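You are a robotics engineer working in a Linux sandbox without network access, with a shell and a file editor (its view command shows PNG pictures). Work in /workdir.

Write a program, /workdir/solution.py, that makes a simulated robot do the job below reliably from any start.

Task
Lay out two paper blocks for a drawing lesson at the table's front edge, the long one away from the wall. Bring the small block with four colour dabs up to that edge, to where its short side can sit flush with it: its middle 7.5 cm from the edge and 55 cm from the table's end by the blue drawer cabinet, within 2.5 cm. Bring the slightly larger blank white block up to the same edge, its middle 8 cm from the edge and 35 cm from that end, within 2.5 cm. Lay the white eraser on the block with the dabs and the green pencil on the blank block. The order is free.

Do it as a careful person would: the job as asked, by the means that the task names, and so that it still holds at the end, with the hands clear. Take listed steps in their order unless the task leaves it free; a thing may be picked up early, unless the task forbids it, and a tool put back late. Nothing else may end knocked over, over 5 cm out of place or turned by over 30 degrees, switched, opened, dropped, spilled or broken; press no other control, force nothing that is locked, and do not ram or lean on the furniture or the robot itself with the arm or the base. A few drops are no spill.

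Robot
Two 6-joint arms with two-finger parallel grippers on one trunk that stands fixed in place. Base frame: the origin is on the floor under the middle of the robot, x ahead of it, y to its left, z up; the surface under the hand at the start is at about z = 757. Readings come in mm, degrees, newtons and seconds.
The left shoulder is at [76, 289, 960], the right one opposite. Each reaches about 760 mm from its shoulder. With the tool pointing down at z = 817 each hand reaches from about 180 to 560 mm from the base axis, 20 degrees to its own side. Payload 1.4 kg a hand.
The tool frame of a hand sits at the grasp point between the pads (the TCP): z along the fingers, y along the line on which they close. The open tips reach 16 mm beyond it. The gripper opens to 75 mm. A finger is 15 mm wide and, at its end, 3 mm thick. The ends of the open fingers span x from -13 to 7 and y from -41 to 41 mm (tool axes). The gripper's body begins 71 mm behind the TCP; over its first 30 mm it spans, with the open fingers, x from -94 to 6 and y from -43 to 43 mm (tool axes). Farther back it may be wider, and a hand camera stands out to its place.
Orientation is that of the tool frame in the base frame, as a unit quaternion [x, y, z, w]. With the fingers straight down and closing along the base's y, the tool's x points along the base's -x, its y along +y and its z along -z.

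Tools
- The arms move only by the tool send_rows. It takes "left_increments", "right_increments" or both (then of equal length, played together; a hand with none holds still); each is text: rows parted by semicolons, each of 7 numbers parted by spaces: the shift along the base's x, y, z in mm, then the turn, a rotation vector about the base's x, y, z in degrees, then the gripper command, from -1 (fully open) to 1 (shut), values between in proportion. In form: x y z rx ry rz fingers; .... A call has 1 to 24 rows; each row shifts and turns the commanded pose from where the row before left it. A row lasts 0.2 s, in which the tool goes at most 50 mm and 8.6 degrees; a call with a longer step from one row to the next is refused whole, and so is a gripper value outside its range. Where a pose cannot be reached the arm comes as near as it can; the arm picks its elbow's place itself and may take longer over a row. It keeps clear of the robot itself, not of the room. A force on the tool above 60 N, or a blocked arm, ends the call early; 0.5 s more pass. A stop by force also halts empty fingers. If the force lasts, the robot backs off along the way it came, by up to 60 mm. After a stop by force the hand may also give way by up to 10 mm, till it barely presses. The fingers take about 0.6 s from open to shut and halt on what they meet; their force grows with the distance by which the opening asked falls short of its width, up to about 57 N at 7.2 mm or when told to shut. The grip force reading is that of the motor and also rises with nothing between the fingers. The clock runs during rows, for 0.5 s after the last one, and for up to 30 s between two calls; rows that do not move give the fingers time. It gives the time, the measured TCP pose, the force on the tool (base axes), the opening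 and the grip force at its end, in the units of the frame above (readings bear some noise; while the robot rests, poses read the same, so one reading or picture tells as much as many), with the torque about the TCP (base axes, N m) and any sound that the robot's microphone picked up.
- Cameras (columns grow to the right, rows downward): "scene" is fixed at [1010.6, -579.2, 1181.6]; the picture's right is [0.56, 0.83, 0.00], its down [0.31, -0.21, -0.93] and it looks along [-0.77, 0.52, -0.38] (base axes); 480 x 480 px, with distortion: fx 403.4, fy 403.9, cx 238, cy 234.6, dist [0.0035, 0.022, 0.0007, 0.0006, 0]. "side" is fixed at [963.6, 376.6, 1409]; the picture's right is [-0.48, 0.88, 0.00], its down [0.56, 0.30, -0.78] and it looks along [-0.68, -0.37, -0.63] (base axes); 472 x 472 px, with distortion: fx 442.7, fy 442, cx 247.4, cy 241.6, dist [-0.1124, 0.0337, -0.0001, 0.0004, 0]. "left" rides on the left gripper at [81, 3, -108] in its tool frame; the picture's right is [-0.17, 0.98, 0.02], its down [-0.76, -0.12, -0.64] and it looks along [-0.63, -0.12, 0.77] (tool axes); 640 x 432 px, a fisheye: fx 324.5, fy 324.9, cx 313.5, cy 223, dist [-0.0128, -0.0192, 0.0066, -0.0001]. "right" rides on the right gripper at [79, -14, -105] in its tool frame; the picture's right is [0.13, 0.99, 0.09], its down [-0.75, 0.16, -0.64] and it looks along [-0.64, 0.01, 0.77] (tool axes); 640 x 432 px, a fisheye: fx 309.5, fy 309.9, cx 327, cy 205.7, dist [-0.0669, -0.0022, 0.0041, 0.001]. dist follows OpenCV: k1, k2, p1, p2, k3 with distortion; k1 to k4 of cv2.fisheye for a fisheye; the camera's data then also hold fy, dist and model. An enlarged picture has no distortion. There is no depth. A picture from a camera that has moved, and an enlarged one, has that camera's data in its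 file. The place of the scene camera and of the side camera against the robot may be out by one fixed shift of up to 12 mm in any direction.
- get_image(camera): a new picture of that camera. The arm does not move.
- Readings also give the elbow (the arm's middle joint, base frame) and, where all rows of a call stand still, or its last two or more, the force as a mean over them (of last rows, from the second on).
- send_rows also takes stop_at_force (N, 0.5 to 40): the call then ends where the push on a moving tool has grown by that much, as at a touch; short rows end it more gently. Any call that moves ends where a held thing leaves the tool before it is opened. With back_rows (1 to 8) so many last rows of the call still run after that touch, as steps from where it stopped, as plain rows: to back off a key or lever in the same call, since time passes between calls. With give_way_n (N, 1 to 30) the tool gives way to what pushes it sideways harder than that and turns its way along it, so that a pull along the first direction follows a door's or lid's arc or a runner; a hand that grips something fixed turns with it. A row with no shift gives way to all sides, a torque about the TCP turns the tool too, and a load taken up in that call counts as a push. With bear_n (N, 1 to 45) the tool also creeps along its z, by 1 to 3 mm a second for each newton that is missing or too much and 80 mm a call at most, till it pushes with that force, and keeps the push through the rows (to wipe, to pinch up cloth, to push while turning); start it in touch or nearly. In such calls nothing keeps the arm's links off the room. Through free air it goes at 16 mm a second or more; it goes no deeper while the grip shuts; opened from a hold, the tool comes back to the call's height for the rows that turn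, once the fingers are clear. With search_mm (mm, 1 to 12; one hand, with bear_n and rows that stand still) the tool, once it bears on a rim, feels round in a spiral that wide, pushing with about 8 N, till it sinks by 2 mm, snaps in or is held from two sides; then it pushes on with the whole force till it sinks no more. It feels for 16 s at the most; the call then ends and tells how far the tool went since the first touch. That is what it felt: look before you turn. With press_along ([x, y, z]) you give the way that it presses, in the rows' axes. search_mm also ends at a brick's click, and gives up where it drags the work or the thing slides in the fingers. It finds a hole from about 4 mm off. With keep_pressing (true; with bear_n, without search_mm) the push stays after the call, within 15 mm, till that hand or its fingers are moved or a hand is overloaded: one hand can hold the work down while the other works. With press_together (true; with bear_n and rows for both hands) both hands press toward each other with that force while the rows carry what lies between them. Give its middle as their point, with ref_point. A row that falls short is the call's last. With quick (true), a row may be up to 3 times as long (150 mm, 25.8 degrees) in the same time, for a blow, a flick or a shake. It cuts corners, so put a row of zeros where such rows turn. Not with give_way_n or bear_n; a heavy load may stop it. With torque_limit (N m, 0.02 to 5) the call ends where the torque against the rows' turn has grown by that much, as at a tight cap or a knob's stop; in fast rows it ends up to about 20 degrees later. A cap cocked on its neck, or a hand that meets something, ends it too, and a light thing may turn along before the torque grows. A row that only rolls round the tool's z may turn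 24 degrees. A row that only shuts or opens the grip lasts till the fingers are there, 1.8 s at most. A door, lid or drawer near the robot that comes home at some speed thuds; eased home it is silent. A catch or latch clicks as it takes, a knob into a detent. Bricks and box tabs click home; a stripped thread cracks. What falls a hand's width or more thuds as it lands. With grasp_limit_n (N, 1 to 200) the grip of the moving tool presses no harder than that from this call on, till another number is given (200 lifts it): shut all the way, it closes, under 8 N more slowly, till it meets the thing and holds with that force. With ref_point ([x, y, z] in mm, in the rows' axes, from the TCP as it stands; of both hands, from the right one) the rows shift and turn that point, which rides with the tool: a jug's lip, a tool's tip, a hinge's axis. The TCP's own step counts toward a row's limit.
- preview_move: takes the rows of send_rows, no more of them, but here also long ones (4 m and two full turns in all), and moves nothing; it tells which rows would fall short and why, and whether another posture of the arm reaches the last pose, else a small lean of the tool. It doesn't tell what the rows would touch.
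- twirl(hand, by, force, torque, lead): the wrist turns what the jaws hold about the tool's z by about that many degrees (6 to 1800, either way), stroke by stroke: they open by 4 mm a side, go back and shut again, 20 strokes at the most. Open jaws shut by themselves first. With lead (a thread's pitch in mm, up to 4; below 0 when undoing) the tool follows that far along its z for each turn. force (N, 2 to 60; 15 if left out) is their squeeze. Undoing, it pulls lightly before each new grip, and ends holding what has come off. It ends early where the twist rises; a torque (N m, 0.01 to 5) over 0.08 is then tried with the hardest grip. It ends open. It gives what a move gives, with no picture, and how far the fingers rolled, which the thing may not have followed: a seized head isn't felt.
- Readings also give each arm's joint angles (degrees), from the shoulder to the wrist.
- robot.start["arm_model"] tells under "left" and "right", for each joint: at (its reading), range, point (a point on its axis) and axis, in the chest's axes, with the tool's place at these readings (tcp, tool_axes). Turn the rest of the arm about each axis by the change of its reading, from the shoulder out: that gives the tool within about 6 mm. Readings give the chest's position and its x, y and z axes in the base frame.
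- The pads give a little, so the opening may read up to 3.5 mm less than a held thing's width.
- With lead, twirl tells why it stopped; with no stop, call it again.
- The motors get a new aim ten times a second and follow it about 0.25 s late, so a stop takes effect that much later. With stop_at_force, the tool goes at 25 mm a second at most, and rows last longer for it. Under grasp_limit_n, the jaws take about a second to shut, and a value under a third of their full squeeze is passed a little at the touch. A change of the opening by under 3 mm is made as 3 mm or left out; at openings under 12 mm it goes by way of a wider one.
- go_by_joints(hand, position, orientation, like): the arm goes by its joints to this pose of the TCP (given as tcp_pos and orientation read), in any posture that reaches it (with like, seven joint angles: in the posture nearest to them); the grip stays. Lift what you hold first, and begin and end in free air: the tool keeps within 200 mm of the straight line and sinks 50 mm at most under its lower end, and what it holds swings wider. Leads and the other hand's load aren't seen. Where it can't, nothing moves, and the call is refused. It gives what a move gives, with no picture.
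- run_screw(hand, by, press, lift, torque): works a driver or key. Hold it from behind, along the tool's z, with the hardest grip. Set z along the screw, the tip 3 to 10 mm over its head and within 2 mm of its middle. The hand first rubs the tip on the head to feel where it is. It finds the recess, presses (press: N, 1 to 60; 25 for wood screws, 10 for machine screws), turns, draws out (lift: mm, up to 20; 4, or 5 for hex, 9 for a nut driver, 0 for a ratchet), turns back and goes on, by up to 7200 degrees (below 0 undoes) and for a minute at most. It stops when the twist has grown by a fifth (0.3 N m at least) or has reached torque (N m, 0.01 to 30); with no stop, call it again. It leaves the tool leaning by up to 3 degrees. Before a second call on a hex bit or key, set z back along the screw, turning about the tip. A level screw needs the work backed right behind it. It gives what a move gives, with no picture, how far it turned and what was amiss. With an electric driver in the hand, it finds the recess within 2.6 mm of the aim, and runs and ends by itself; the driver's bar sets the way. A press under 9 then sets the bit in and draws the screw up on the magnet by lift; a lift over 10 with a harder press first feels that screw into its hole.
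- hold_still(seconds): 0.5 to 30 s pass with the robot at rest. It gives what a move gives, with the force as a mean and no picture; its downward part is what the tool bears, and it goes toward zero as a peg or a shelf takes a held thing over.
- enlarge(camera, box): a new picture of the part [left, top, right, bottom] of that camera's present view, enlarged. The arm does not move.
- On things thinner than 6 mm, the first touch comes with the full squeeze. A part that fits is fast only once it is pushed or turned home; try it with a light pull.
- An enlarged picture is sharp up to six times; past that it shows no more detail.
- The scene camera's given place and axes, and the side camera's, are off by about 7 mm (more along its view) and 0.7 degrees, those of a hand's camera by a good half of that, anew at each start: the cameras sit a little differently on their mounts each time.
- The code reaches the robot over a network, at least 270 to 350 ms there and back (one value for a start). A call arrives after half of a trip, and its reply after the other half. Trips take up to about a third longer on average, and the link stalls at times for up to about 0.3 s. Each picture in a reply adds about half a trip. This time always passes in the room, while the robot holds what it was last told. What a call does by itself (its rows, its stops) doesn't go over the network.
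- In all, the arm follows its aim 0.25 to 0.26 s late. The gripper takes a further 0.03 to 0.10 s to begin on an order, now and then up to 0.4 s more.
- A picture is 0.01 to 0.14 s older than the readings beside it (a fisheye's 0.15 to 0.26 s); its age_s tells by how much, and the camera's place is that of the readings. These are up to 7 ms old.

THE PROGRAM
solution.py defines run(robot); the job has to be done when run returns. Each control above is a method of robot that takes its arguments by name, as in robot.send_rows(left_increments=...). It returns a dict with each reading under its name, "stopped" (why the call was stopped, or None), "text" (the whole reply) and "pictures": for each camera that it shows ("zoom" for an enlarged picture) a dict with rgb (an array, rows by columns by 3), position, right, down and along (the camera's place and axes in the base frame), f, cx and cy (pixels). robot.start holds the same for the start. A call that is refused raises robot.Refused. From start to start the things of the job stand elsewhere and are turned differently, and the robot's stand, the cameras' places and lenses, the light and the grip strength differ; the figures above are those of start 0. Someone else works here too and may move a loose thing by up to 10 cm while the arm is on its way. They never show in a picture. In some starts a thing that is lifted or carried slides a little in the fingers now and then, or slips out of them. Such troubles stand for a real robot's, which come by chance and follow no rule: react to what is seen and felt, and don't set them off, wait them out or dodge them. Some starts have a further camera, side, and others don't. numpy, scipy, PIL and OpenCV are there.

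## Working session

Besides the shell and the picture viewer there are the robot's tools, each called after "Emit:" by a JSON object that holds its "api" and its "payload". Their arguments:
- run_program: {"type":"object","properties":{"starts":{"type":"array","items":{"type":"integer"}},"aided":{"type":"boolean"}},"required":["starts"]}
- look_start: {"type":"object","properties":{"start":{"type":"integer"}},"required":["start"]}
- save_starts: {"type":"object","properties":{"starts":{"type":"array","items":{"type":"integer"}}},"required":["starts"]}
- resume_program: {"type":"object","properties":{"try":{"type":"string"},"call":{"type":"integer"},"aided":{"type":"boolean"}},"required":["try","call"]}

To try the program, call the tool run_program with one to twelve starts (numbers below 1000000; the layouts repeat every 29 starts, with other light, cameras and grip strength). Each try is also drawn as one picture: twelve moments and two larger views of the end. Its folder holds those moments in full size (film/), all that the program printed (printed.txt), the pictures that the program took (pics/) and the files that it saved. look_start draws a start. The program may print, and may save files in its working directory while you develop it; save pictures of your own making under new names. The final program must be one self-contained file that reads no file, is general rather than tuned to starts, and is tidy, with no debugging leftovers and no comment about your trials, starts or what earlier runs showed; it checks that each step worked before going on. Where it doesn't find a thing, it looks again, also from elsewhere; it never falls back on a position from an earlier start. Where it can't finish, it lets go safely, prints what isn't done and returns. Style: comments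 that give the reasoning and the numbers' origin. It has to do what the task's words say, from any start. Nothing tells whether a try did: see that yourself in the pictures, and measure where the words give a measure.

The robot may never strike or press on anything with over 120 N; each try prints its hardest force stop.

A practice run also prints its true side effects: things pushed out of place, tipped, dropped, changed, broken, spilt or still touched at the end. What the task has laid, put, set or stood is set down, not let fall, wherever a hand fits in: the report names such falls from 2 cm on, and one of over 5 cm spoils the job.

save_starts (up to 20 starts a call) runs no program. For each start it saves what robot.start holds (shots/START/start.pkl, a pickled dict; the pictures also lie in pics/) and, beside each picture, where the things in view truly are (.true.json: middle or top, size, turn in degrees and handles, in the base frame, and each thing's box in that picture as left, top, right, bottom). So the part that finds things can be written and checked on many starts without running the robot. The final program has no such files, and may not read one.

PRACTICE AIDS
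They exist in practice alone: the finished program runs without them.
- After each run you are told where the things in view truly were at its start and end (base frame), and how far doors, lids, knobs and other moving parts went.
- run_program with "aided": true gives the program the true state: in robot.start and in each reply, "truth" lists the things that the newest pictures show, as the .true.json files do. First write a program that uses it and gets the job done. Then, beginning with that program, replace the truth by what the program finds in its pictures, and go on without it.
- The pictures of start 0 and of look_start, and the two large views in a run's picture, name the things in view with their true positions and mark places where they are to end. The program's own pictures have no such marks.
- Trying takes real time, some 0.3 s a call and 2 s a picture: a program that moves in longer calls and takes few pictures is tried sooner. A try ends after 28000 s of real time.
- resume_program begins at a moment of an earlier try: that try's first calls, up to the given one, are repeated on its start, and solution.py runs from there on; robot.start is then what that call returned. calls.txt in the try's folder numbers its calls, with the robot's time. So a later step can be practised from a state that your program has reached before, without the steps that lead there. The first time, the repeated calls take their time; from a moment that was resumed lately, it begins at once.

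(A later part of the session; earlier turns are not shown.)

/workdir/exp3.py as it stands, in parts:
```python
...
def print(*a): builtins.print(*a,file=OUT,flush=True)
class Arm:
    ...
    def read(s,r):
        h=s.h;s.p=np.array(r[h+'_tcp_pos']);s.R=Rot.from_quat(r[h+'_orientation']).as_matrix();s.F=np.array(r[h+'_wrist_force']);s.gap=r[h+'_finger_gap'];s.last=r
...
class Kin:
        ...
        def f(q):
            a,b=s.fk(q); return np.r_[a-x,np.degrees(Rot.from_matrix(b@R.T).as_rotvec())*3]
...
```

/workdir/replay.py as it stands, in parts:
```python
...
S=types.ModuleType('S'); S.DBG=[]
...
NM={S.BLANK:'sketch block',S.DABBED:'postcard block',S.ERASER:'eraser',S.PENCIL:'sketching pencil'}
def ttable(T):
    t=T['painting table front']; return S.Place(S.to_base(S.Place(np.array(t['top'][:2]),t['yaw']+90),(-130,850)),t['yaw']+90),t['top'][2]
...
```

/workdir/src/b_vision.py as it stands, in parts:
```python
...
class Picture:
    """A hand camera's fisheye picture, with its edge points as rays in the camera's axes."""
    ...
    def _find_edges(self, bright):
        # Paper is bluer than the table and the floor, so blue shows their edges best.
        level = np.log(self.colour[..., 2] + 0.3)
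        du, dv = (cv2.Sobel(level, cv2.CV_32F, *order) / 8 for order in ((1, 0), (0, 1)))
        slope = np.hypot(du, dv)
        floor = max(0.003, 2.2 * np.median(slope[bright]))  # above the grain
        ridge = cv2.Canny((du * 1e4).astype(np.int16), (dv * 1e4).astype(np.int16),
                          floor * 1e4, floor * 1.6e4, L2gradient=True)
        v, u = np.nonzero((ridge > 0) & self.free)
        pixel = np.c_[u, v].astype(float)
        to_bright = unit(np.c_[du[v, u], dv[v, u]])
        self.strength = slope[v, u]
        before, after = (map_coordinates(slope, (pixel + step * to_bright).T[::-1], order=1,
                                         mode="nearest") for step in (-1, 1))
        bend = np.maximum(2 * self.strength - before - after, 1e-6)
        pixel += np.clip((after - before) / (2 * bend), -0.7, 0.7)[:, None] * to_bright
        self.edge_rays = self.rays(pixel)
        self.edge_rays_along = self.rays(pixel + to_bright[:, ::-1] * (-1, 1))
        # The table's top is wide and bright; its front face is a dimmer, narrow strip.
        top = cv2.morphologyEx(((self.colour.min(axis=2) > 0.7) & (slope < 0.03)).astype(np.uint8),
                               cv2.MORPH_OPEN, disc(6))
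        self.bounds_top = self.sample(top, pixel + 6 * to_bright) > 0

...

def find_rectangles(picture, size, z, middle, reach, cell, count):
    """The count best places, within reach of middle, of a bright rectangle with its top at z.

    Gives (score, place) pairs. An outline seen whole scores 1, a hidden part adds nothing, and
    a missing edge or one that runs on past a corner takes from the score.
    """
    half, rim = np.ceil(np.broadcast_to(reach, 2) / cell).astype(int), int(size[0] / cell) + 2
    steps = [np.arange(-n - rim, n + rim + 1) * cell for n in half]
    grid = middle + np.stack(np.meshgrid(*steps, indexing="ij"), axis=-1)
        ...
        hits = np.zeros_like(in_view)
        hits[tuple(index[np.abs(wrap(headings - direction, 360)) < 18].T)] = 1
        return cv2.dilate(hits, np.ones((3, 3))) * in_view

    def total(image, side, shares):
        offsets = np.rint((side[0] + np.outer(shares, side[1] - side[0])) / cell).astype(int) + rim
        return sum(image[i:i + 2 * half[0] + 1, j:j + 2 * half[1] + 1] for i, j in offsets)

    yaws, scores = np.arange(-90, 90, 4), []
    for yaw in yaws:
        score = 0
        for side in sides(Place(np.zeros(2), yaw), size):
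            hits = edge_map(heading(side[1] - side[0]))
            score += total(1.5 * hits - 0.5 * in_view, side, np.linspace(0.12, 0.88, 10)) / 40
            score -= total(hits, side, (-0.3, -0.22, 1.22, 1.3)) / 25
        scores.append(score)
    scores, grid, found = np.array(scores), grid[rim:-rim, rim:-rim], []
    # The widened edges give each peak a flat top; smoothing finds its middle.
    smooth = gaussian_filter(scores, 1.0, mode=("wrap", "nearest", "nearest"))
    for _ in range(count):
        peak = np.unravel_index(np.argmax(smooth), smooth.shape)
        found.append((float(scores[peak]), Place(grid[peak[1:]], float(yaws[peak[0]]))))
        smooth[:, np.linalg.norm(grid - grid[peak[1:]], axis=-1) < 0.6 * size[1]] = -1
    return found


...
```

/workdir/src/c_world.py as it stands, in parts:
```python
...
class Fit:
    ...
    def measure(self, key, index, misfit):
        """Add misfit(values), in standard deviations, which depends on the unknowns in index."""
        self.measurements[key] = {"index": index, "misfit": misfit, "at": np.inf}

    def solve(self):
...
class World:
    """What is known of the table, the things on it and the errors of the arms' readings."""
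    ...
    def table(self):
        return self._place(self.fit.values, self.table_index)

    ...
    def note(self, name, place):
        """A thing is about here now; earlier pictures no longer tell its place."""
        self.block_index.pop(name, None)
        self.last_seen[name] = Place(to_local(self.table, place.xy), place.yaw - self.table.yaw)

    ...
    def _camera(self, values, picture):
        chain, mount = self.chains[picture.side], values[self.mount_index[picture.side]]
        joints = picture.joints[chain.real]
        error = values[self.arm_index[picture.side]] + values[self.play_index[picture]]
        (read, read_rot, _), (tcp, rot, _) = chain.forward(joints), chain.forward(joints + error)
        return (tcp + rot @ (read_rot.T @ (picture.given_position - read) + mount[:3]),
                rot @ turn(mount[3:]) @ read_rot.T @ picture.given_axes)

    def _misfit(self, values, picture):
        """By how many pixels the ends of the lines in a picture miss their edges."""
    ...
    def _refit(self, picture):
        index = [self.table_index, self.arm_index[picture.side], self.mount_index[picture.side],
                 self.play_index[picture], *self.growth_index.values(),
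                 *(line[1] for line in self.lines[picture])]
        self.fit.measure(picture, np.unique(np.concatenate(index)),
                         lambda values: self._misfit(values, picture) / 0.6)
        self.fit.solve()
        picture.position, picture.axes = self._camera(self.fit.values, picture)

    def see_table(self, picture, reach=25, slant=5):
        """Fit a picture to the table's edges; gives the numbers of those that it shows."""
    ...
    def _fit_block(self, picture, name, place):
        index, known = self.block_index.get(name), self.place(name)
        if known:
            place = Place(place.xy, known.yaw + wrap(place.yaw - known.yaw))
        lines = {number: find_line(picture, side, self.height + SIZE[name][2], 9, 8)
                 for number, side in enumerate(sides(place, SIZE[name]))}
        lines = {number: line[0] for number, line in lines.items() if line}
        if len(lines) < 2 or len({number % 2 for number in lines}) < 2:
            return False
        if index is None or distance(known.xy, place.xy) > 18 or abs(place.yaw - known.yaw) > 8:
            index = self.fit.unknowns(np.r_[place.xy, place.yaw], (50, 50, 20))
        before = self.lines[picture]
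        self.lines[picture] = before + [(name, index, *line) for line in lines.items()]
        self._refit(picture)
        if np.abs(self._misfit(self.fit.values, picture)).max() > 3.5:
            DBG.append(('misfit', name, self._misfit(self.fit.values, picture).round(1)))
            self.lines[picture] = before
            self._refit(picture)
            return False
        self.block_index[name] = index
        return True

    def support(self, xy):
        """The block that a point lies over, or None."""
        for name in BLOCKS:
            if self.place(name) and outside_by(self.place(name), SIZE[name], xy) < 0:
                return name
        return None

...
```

View /workdir/pics/m.png

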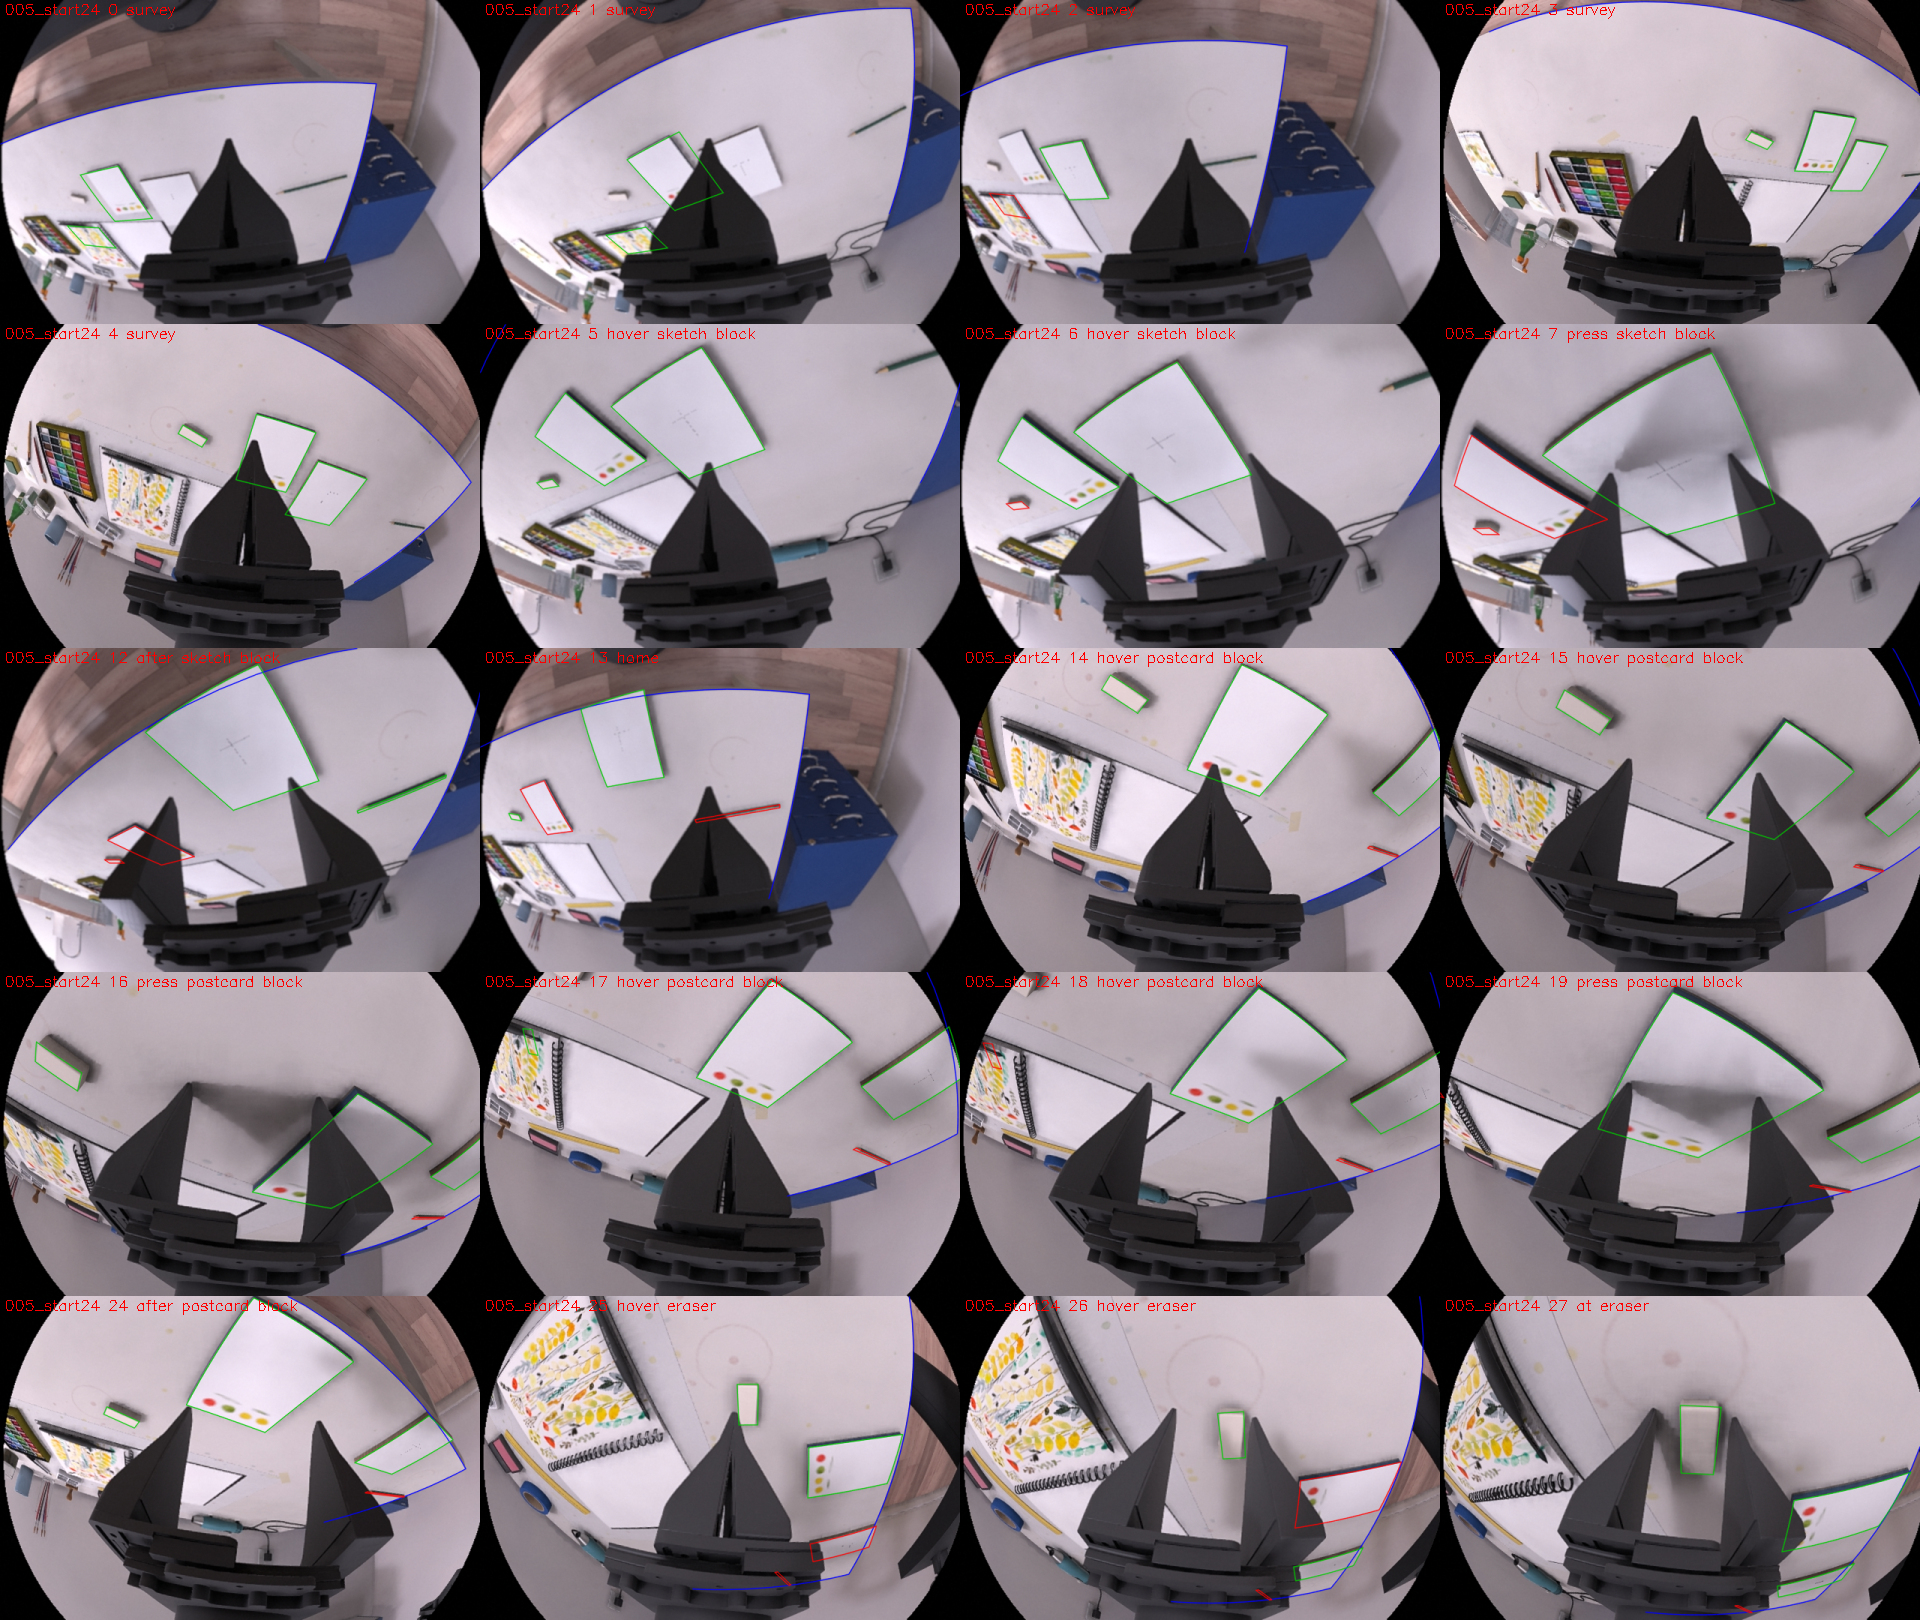

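```bash
cd /workdir; export OMP_NUM_THREADS=1 OPENBLAS_NUM_THREADS=1; python3 replay.py 2 005_start24 | sed 's/Place(xy=array//; s/yaw=//' | awk '/^ ?[0-9]+ [lr] /{h=$0; next} {if(h){print substr(h,1,22); h=""} print}' | cut -c1-130
```

```text
 0 l survey         [0
      ('blank block', 0.57, 'unclear', ([554.9,  90.4]), 2.0))
      ('blank block', 0.58, 'blank block', ([514.9, -57.6]), 2.0))
      ('dabbed block', 0.58, 'dabbed block', ([ 665.5, -263.3]), -90.0))
      ('eraser', None)
 1 l survey         [0
      ('blank block', 0.4, 'blank block', ([516.1, -31.2]), 6.0))
      ('dabbed block', 0.58, 'dabbed block', ([ 674.9, -249.3]), -86.0))
      ('eraser', None)
15 r hover postcard [1
      ('blank block', 0.6, 'blank block', ([401.6, 196.1]), 2.0))
      ('dabbed block', 0.82, 'dabbed block', ([523.6, -10.5]), 6.0))
      ('eraser', (0.9200000166893005, ([ 523.8, -219.8]), 74.0), (50, 21, 12)))
17 r hover postcard [1
      ('blank block', 0.73, 'blank block', ([401.4, 195.7]), 2.0))
      ('dabbed block', 0.86, 'dabbed block', ([528.2,  20.9]), 2.0))
      ('eraser', (0.39499995708465574, ([ 651.1, -268.7]), 10.0), (50, 12, 21)))
33 l hover sketchin [0
      ('eraser', None)
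      ('eraser', (0.549999988079071, ([542.7, 506.5]), -70.0), (50, 12, 21)))
      ('eraser', (0.5449999928474426, ([552.7, 508.5]), -82.0), (50, 12, 21)))
34 l at sketching p [0
      ('blank block', 0.42, 'unclear', ([434.7, 438.7]), 2.0))
      ('dabbed block', 0.4, 'unclear', ([498.7, 414.7]), 18.0))
      ('eraser', None)
      ('eraser', (0.43749997615814207, ([566.7, 346.7]), -70.0), (50, 12, 21)))
37 l laid sketching [0
      ('blank block', 0.69, 'dabbed block', ([398.8, 197.1]), 2.0))
      ('blank block', 0.45, 'blank block', ([370.8,  65.1]), -2.0))
      ('dabbed block', 0.81, 'dabbed block', ([400.3, -52.5]), -6.0))
      ('misfit', 'dabbed block', array([-0.2,  0.1, -0. ,  0.1,  2.6,  0.2, -0. ,  0. ,  2.8,  5.6,  0.1, -0.1, -0.4, -0.5, -0.1, 
      ('dabbed block', 0.77, 'dabbed block', ([399.5, -50.6]), -6.0))
      ('misfit', 'dabbed block', array([-0.2,  0.1, -0. ,  0.1,  2.6,  0.2, -0. ,  0. ,  2.8,  5.6,  0.1, -0.1, -0.4, -0.5, -0.1, 
      ('eraser', None)
      ('eraser', (0.5874999761581421, ([345.5, 247.4]), -10.0), (50, 21, 12)))
38 l final          [0
      ('blank block', 0.92, 'blank block', ([402. , 195.6]), 2.0))
      ('dabbed block', 0.96, 'dabbed block', ([408.2, -72.2]), -6.0))
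      ('eraser', None)
      ('eraser', None)
== 005_start24 table [14.5 -5.4] -0.9 z 1.1 L [ 0.3  0.1 -0.2 -1.5 -0.3  1.4] R [-0.7  0.7 -0.6  1.   0.9  1.2] grow [0.9 1.  0.9 
```

```bash
cd /workdir; python3 - <<'E'
s=open('src/b_vision.py').read()
s=s.replace("def find_rectangles(picture, size, z, middle, reach, cell, count):","def find_rectangles(picture, size, z, middle, reach, yaws, cell, count):")
s=s.replace("yaws, scores = np.arange(-90, 90, 4), []","scores = []").replace('mode=("wrap", "nearest", "nearest")','mode="nearest"')
s=s.replace("        v, u = np.nonzero((ridge > 0) & self.free)\n","        self.slope = slope\n        v, u = np.nonzero((ridge > 0) & self.free)\n")
open('src/b_vision.py','w').write(s)
s=open('src/c_world.py').read()
a=s.index("        before = self.lines[picture]\n"); b=s.index("    def support(")
s=s[:a]+'''        self.lines[picture] += [(name, index, *line) for line in lines.items()]
        self._refit(picture)
        if len({line[2] % 2 for line in self.lines[picture] if line[1] is index}) < 2:
            return False
        self.block_index[name] = index
        return True

'''+s[b:]
s=s.replace('''        self.fit.measure(picture, np.unique(np.concatenate(index)),
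                         lambda values: self._misfit(values, picture) / 0.6)
        self.fit.solve()
''','''        while True:
            self.fit.measure(picture, np.unique(np.concatenate(index)),
                             lambda values: self._misfit(values, picture) / 0.6)
            self.fit.solve()
            misses = np.abs(self._misfit(self.fit.values, picture))
            if misses.max(initial=0) < 2.5:
                break
            del self.lines[picture][np.argmax(misses) // 2]  # it belongs to something else
            DBG.append('dropped')
''')
open('src/c_world.py','w').write(s)
E
cat > mkdata.py <<'E'
from replay import *
def one(f):
    L=pickle.load(open(f,'rb')); W=S.World(L[0]); first={'left':150,'right':60}; pics=[]; last={}
    for i,r in enumerate(L[1:]):
        h=r['hand']; tag=r['tag']; P=S.Picture(r['pictures'][h],h,r['state']); pics.append((i,P))
        for n in S.BLOCKS:
            t=r['all'][NM[n]]
            if last.get(n)!=(t['centre'],t['yaw']): last[n]=(t['centre'],t['yaw']); W.note(n,S.Place(np.array(t['centre'][:2]),t['yaw']+90))
        if i==0: W.last_seen.clear(); last={}
        e=W.see_table(P,first[h],15) if first[h] else W.see_table(P); first[h]=0
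        for n in S.BLOCKS:
            t=r['all'][NM[n]]
            sc,pl=S.find_rectangles(P,S.SIZE[n],W.height+8,np.array(t['centre'][:2]),30,t['yaw']+90+np.arange(-12,13,4),4.,1)[0]
            if sc>.4: W._fit_block(P,n,pl)
    v=W.fit.values; tt,z=ttable(L[1]['all'])
    pickle.dump(dict(table=tuple(W.table),z=W.height,cams={i:W._camera(v,P) for i,P in pics},err={i:v[W.arm_index[P.side]]+v[W.play_index[P]] for i,P in pics},n={i:len(W.lines[P]) for i,P in pics}),open(f[:-7]+'cal.pkl','wb'))
    return f'{f[5:-8]} tab {W.table.xy-tt.xy} {W.table.yaw-tt.yaw:.1f} z {W.height-z:.1f} L {v[W.arm_index["left"]]} R {v[W.arm_index["right"]]} grow {v[np.r_[tuple(W.growth_index.values())]]} play {np.array([v[i] for i in W.play_index.values()]).std(0)} drop {S.DBG.count("dropped")}'
if __name__=='__main__':
    from multiprocessing import Pool
    cv2.setNumThreads(1)
    for o in Pool(2,maxtasksperchild=1).map(one,sorted(glob.glob('runs/00[45]_*/log.pkl')),1): print(o)
E
export OMP_NUM_THREADS=1 OPENBLAS_NUM_THREADS=1; time python3 mkdata.py
```

```text
004_start0 tab [-15.5   3.2] 0.7 z 2.8 L [ 0.4 -0.  -0.2  2.   2.1 -1.7] R [-0.4 -0.3 -0.   0.9 -0.3  5.4] grow [0.9 1.  1.1 1.1] play [0.1 0.1 0.1 0.2 0.4 0.2] drop 2
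004_start12 tab [-21.2  -0.4] 1.2 z 2.5 L [-1.2 -0.4  0.2  3.5 -1.4  3.8] R [-0.7  0.   0.3  1.4 -2.4  0.6] grow [0.7 0.6 0.3 0.8] play [0.1 0.1 0.1 0.3 0.4 0.2] drop 6
004_start16 tab [-3.67510186  5.07153652] 0.4 z -0.3 L [ 0.38732674  0.03888096 -0.37296534  1.88053624  2.6605934   1.93588775] R [ 0.23336883  0.37175158  0.06079722 -0.58792544 -0.37179872 -2.8859048 ] grow [1.21653166 1.14732533 1.20043707 0.83318146] play [0.06612675 0.06908998 0.04362617 0.11639053 0.32862281 0.1142981 ] drop 1
004_start25 tab [-18.20827346   0.92188409] 1.5 z 1.6 L [-2.07998611  0.39678221  0.10566523  2.42584247 -2.94116979 -0.02665579] R [ 0.90437999 -0.21472844  0.62579041 -1.87885865  0.22854053 -3.21548829] grow [-0.19624041  0.25989718 -0.43638757  0.53672372] play [0.1039618  0.10928511 0.04724841 0.22278616 0.59981181 0.15210939] drop 2
004_start5 tab [ 1.35675478 -0.19709078] 0.2 z -0.4 L [ 0.49941288 -0.04019354  0.39440074 -2.02572629  1.10357115  2.95055787] R [-0.71246534  0.09253213 -0.53183047  0.1710502  -1.21228433  0.37530449] grow [0.81812798 0.21124794 0.81803072 0.23935705] play [0.1167883  0.12801926 0.06508615 0.18810382 0.264666   0.16124896] drop 0
004_start9 tab [24.05452675 -8.92239514] -2.3 z -1.8 L [ 0.71630204 -0.03758837 -0.01125848 -3.04543946 -2.59396442 -1.67340716] R [-1.67049609  1.37416575 -1.46872579  5.0404908   2.20795264 -1.65389549] grow [0.67089918 0.68707672 2.29097932 1.42009092] play [0.10099784 0.09298758 0.06934831 0.62404585 0.3691172  0.28212759] drop 0
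005_start10 tab [10.93728362  3.85463405] -0.3 z -2.5 L [-0.17141984 -0.02200297  0.17568219 -1.25025049  0.3301534   0.39977326] R [-0.13461572 -0.49453524 -0.06286956 -0.92593061 -0.64253537 -0.48469411] grow [0.3861896  0.48038353 0.31070817 0.19772222] play [0.11146663 0.08092086 0.05737053 0.1206258  0.21314408 0.11333248] drop 1
005_start14 tab [20.89646127 -2.20253416] -2.1 z -7.7 L [ 1.00371844  0.15054438  0.18787838 -2.11601771 -0.88634753 -2.22313972] R [-0.52815279 -0.29906645 -0.32836471  3.28095795  2.63840766 -0.13408132] grow [0.28748159 0.47488694 0.42512234 0.47323544] play [0.10540391 0.14166163 0.05524426 0.22671049 0.24467217 0.11381458] drop 8
005_start23 tab [ 9.81647015 -1.8758714 ] -1.2 z -0.4 L [ 0.87358968 -0.26144381 -0.21134507 -0.46711403  0.68661485 -0.52424883] R [-0.88413248  0.48502067  0.07216884  1.95443242  1.96049487  0.73591424] grow [0.4286134  0.42146382 0.41950838 0.34581028] play [0.11835278 0.10378531 0.05130266 0.27135307 0.46348118 0.12467816] drop 0
005_start24 tab [14.29927753 -5.05507254] -1.3 z 1.4 L [ 0.6413759  -0.35341224 -0.07933637 -1.30793684 -0.25846092  1.22926721] R [-0.89945418  0.14493418 -0.00663904  1.00215972  0.96391587  1.37500893] grow [0.52673086 0.74365398 0.41604668 0.50455063] play [0.09129728 0.08252578 0.05142666 0.15349629 0.28479614 0.1669901 ] drop 2
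005_start27 tab [ 0.98627509 -4.36592084] -1.8 z 2.7 L [ 1.50824951 -0.00575828 -0.37858322 -0.65772554 -1.72841527 -4.04162243] R [-0.99866593 -0.03396589 -0.12096257  4.66771997  0.62471428 -2.15790056] grow [0.61134562 0.63168886 0.87053003 1.13843989] play [0.15848989 0.35871857 0.21581436 0.52470322 0.49203104 0.34018651] drop 15
005_start28 tab [ 1.46557753 -6.63194446] -0.4 z -5.7 L [ 0.05688962  0.3257349   0.49473881 -2.40143198 -0.61585124  0.12069774] R [-1.26020346  0.25801186  0.2131248   0.27738714  0.25350572  1.80330671] grow [-0.25708417  0.66857463  0.81790134  0.6852501 ] play [0.18691461 0.1194803  0.09435739 0.26605682 0.42424796 0.25819407] drop 6
005_start4 tab [ 2.47584637 -1.37650009] -0.5 z 0.9 L [ 0.66280972 -0.47039397  0.20800028 -1.5979851  -0.25936349 -0.09070332] R [-1.52294353  0.51657068 -0.07097328  1.16090618 -1.06559319  5.45046989] grow [ 0.06664232 -0.01977075 -0.06616693  0.18359056] play [0.13815717 0.10485603 0.04475739 0.27582048 0.41571443 0.24032564] drop 5
005_start8 tab [13.48456276 -0.07750777] -1.7 z 4.3 L [ 1.58355326 -0.23288424  0.26124012 -1.03152264  1.80562667  1.36550835] R [-1.42217693  0.24437924 -0.2148512   2.20597377 -0.4639415   1.17297442] grow [0.58430148 0.75158806 0.47495609 0.45093244] play [0.09166805 0.06876124 0.05372785 0.17025913 0.2784855  0.13620967] drop 8
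real	1m9.960s
user	2m11.416s
sys	0m1.628s
```

```bash
cd /workdir && ls -la . src runs | head -100 && cat src/a_head.py
```

```text
.:
total 92
drwxr-xr-x  8 agent agent 4096 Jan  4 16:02 .
drwxr-xr-x 22 root  root  4096 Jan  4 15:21 ..
drwxr-xr-x  2 agent agent 4096 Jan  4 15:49 __pycache__
-rw-r--r--  1 agent agent 6763 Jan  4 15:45 exp2.py
-rw-r--r--  1 agent agent 7274 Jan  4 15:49 exp3.py
-rw-r--r--  1 agent agent 1939 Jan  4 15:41 exp_head.py
-rw-r--r--  1 agent agent 1128 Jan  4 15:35 geo.py
-rw-r--r--  1 agent agent 1744 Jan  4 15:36 kin.py
-rw-r--r--  1 agent agent 1565 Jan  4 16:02 mkdata.py
-rw-r--r--  1 agent agent  777 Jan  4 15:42 mont.py
drwxr-xr-x  2 agent agent 4096 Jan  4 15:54 pics
-rw-r--r--  1 agent agent 3263 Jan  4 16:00 replay.py
drwxr-xr-x 17 agent agent 4096 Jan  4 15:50 runs
drwxr-xr-x 38 agent agent 4096 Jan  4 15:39 shots
-rw-r--r--  1 agent agent 7274 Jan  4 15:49 solution.py
drwxr-xr-x  2 agent agent 4096 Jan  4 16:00 src
drwxr-xr-x  3 agent agent 4096 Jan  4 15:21 start0
-rw-r--r--  1 agent agent  973 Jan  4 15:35 t1.py
-rw-r--r--  1 agent agent 1470 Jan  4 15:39 t2.py
-rw-r--r--  1 agent agent  592 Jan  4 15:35 truth.py

runs:
total 68
drwxr-xr-x 17 agent agent 4096 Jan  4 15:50 .
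drwxr-xr-x  8 agent agent 4096 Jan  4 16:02 ..
drwxr-xr-x  4 agent agent 4096 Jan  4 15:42 003_start0
drwxr-xr-x  4 agent agent 4096 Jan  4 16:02 004_start0
drwxr-xr-x  4 agent agent 4096 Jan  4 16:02 004_start12
drwxr-xr-x  4 agent agent 4096 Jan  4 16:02 004_start16
drwxr-xr-x  4 agent agent 4096 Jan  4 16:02 004_start25
drwxr-xr-x  4 agent agent 4096 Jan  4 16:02 004_start5
drwxr-xr-x  4 agent agent 4096 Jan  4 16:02 004_start9
drwxr-xr-x  4 agent agent 4096 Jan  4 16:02 005_start10
drwxr-xr-x  4 agent agent 4096 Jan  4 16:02 005_start14
drwxr-xr-x  4 agent agent 4096 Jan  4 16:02 005_start23
drwxr-xr-x  4 agent agent 4096 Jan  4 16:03 005_start24
drwxr-xr-x  4 agent agent 4096 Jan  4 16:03 005_start27
drwxr-xr-x  4 agent agent 4096 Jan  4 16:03 005_start28
drwxr-xr-x  4 agent agent 4096 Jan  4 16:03 005_start4
drwxr-xr-x  4 agent agent 4096 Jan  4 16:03 005_start8

src:
total 44
drwxr-xr-x 2 agent agent  4096 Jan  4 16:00 .
drwxr-xr-x 8 agent agent  4096 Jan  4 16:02 ..
-rw-r--r-- 1 agent agent  5084 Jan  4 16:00 a_head.py
-rw-r--r-- 1 agent agent 13791 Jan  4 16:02 b_vision.py
-rw-r--r-- 1 agent agent 11427 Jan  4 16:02 c_world.py
"""Lay out two paper blocks at the table's front edge, with an eraser and a pencil on them.

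The blocks are wider than the jaws, so each is slid under two spread fingertips. The eraser and
the pencil are then picked up and set down on them. The arms are soft and read some degrees
wrong, so heights are found by touch, and all hand pictures go into one least-squares fit of
the table, the blocks and each arm's errors. Lengths are in mm, angles in degrees.
"""
from collections import namedtuple

import cv2
import numpy as np
from scipy.ndimage import gaussian_filter, map_coordinates
from scipy.spatial.transform import Rotation

BLANK, DABBED, ERASER, PENCIL = "blank block", "dabbed block", "eraser", "pencil"
BLOCKS = (BLANK, DABBED)
# Nominal length, width and height; the fit lets the blocks differ by some percent.
SIZE = {BLANK: (160, 120, 8), DABBED: (148, 105, 8), ERASER: (50, 21, 12), PENCIL: (171, 8, 7)}
PENCIL_POINT = 18  # the sharpened part, which is not green
# From the task, in table axes: x from the front edge inward, y from the cabinet end to the left.
GOAL = {BLANK: (80, -350), DABBED: (75, -550)}
LIES_ON = {PENCIL: BLANK, ERASER: DABBED}

FINGERTIP = np.array([0.0, 0.0, 16.0])  # from the TCP, tool axes
FULL_GAP = 75.0
POINTING_DOWN = np.diag([-1.0, 1.0, -1.0])
UP = np.array([0.0, 0.0, 1.0])

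Place = namedtuple("Place", "xy yaw")  # a thing's middle and the direction of its long side


class Unfinished(Exception):
    """A step cannot be done."""


# ---------------------------------------------------------------------------------- geometry

def unit(v):
    return v / np.maximum(np.linalg.norm(v, axis=-1, keepdims=True), 1e-12)


def distance(a, b):
    return float(np.linalg.norm(np.subtract(a, b)))


def wrap(angle, period=180.0):
    return (angle + period / 2) % period - period / 2


def turn(vector):
    return Rotation.from_rotvec(vector, degrees=True).as_matrix()


def turn_between(start, end):
    return Rotation.from_matrix(end @ start.T).as_rotvec(degrees=True)


def axes(yaw):
    """Rows: the direction of this yaw and the one to its left."""
    c, s = np.cos(np.radians(yaw)), np.sin(np.radians(yaw))
    return np.array([[c, s], [-s, c]])


def heading(v):
    return np.degrees(np.arctan2(v[..., 1], v[..., 0]))


def to_base(place, local):
    return place.xy + np.asarray(local, float) @ axes(place.yaw)


def to_local(place, xy):
    return (np.asarray(xy, float) - place.xy) @ axes(place.yaw).T


def at_height(xy, z):
    return np.concatenate([xy, np.full(np.shape(xy)[:-1] + (1,), float(z))], axis=-1)


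def sides(place, size):
    """A rectangle's four sides as pairs of points, each with the inside to its left."""
    corners = to_base(place, np.array([[1, 1], [-1, 1], [-1, -1], [1, -1]]) * size[:2] / 2)
    return np.stack([corners, np.roll(corners, -1, axis=0)], axis=1)


def outside_by(place, size, xy):
    """How far points lie outside a rectangle; below 0 inside it."""
    return (np.abs(to_local(place, xy)) - np.array(size[:2]) / 2).max(axis=-1)


class Chain:
    """One arm's kinematics, from the model that the robot gives."""

    def __init__(self, start, side):
        model = start["arm_model"][side]
        chest, chest_axes = np.array(start["chest position"]), np.array(start["chest axes"])
        self.real = np.linalg.norm(model["axis"], axis=1) > 0  # one listed joint is a dummy
        self.rest = np.array(model["at"])[self.real]
        self.limits = np.array(model["range"])[self.real].T
        self.points = chest + np.array(model["point"])[self.real] @ chest_axes
        self.axes = unit(np.array(model["axis"])[self.real] @ chest_axes)
        self.tcp = chest + np.array(model["tcp"]) @ chest_axes
        self.tool = (np.array(model["tool_axes"]) @ chest_axes).T

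    def forward(self, joints):
        """The TCP, the tool's axes, and their change per degree of each joint."""
        rot, shift, lines = np.eye(3), np.zeros(3), []
        steps = turn(self.axes * (joints - self.rest)[:, None])
        for axis, point, step in zip(self.axes, self.points, steps):
            lines.append((rot @ axis, rot @ point + shift))
            shift = shift + rot @ (point - step @ point)
            rot = rot @ step
        tcp = rot @ self.tcp + shift
        axis, point = np.swapaxes(lines, 0, 1)
        return tcp, rot @ self.tool, np.hstack([np.radians(np.cross(axis, tcp - point)), axis]).T

    def inverse(self, tcp, rot, margin=0.0):
        """Joint angles for a pose, at least margin from their limits, or None."""
        joints = self.rest
        for _ in range(40):
            now, now_rot, jacobian = self.forward(joints)
            error = np.r_[tcp - now, turn_between(now_rot, rot)]
            if np.abs(error).max() < 0.1:
                return joints
            step = np.linalg.solve(jacobian.T @ jacobian + 0.01 * np.eye(6), jacobian.T @ error)
            step *= min(1.0, 20 / np.abs(step).max())  # short steps keep the elbow up
            joints = np.clip(joints + step, self.limits[0] + margin, self.limits[1] - margin)
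        return None
```

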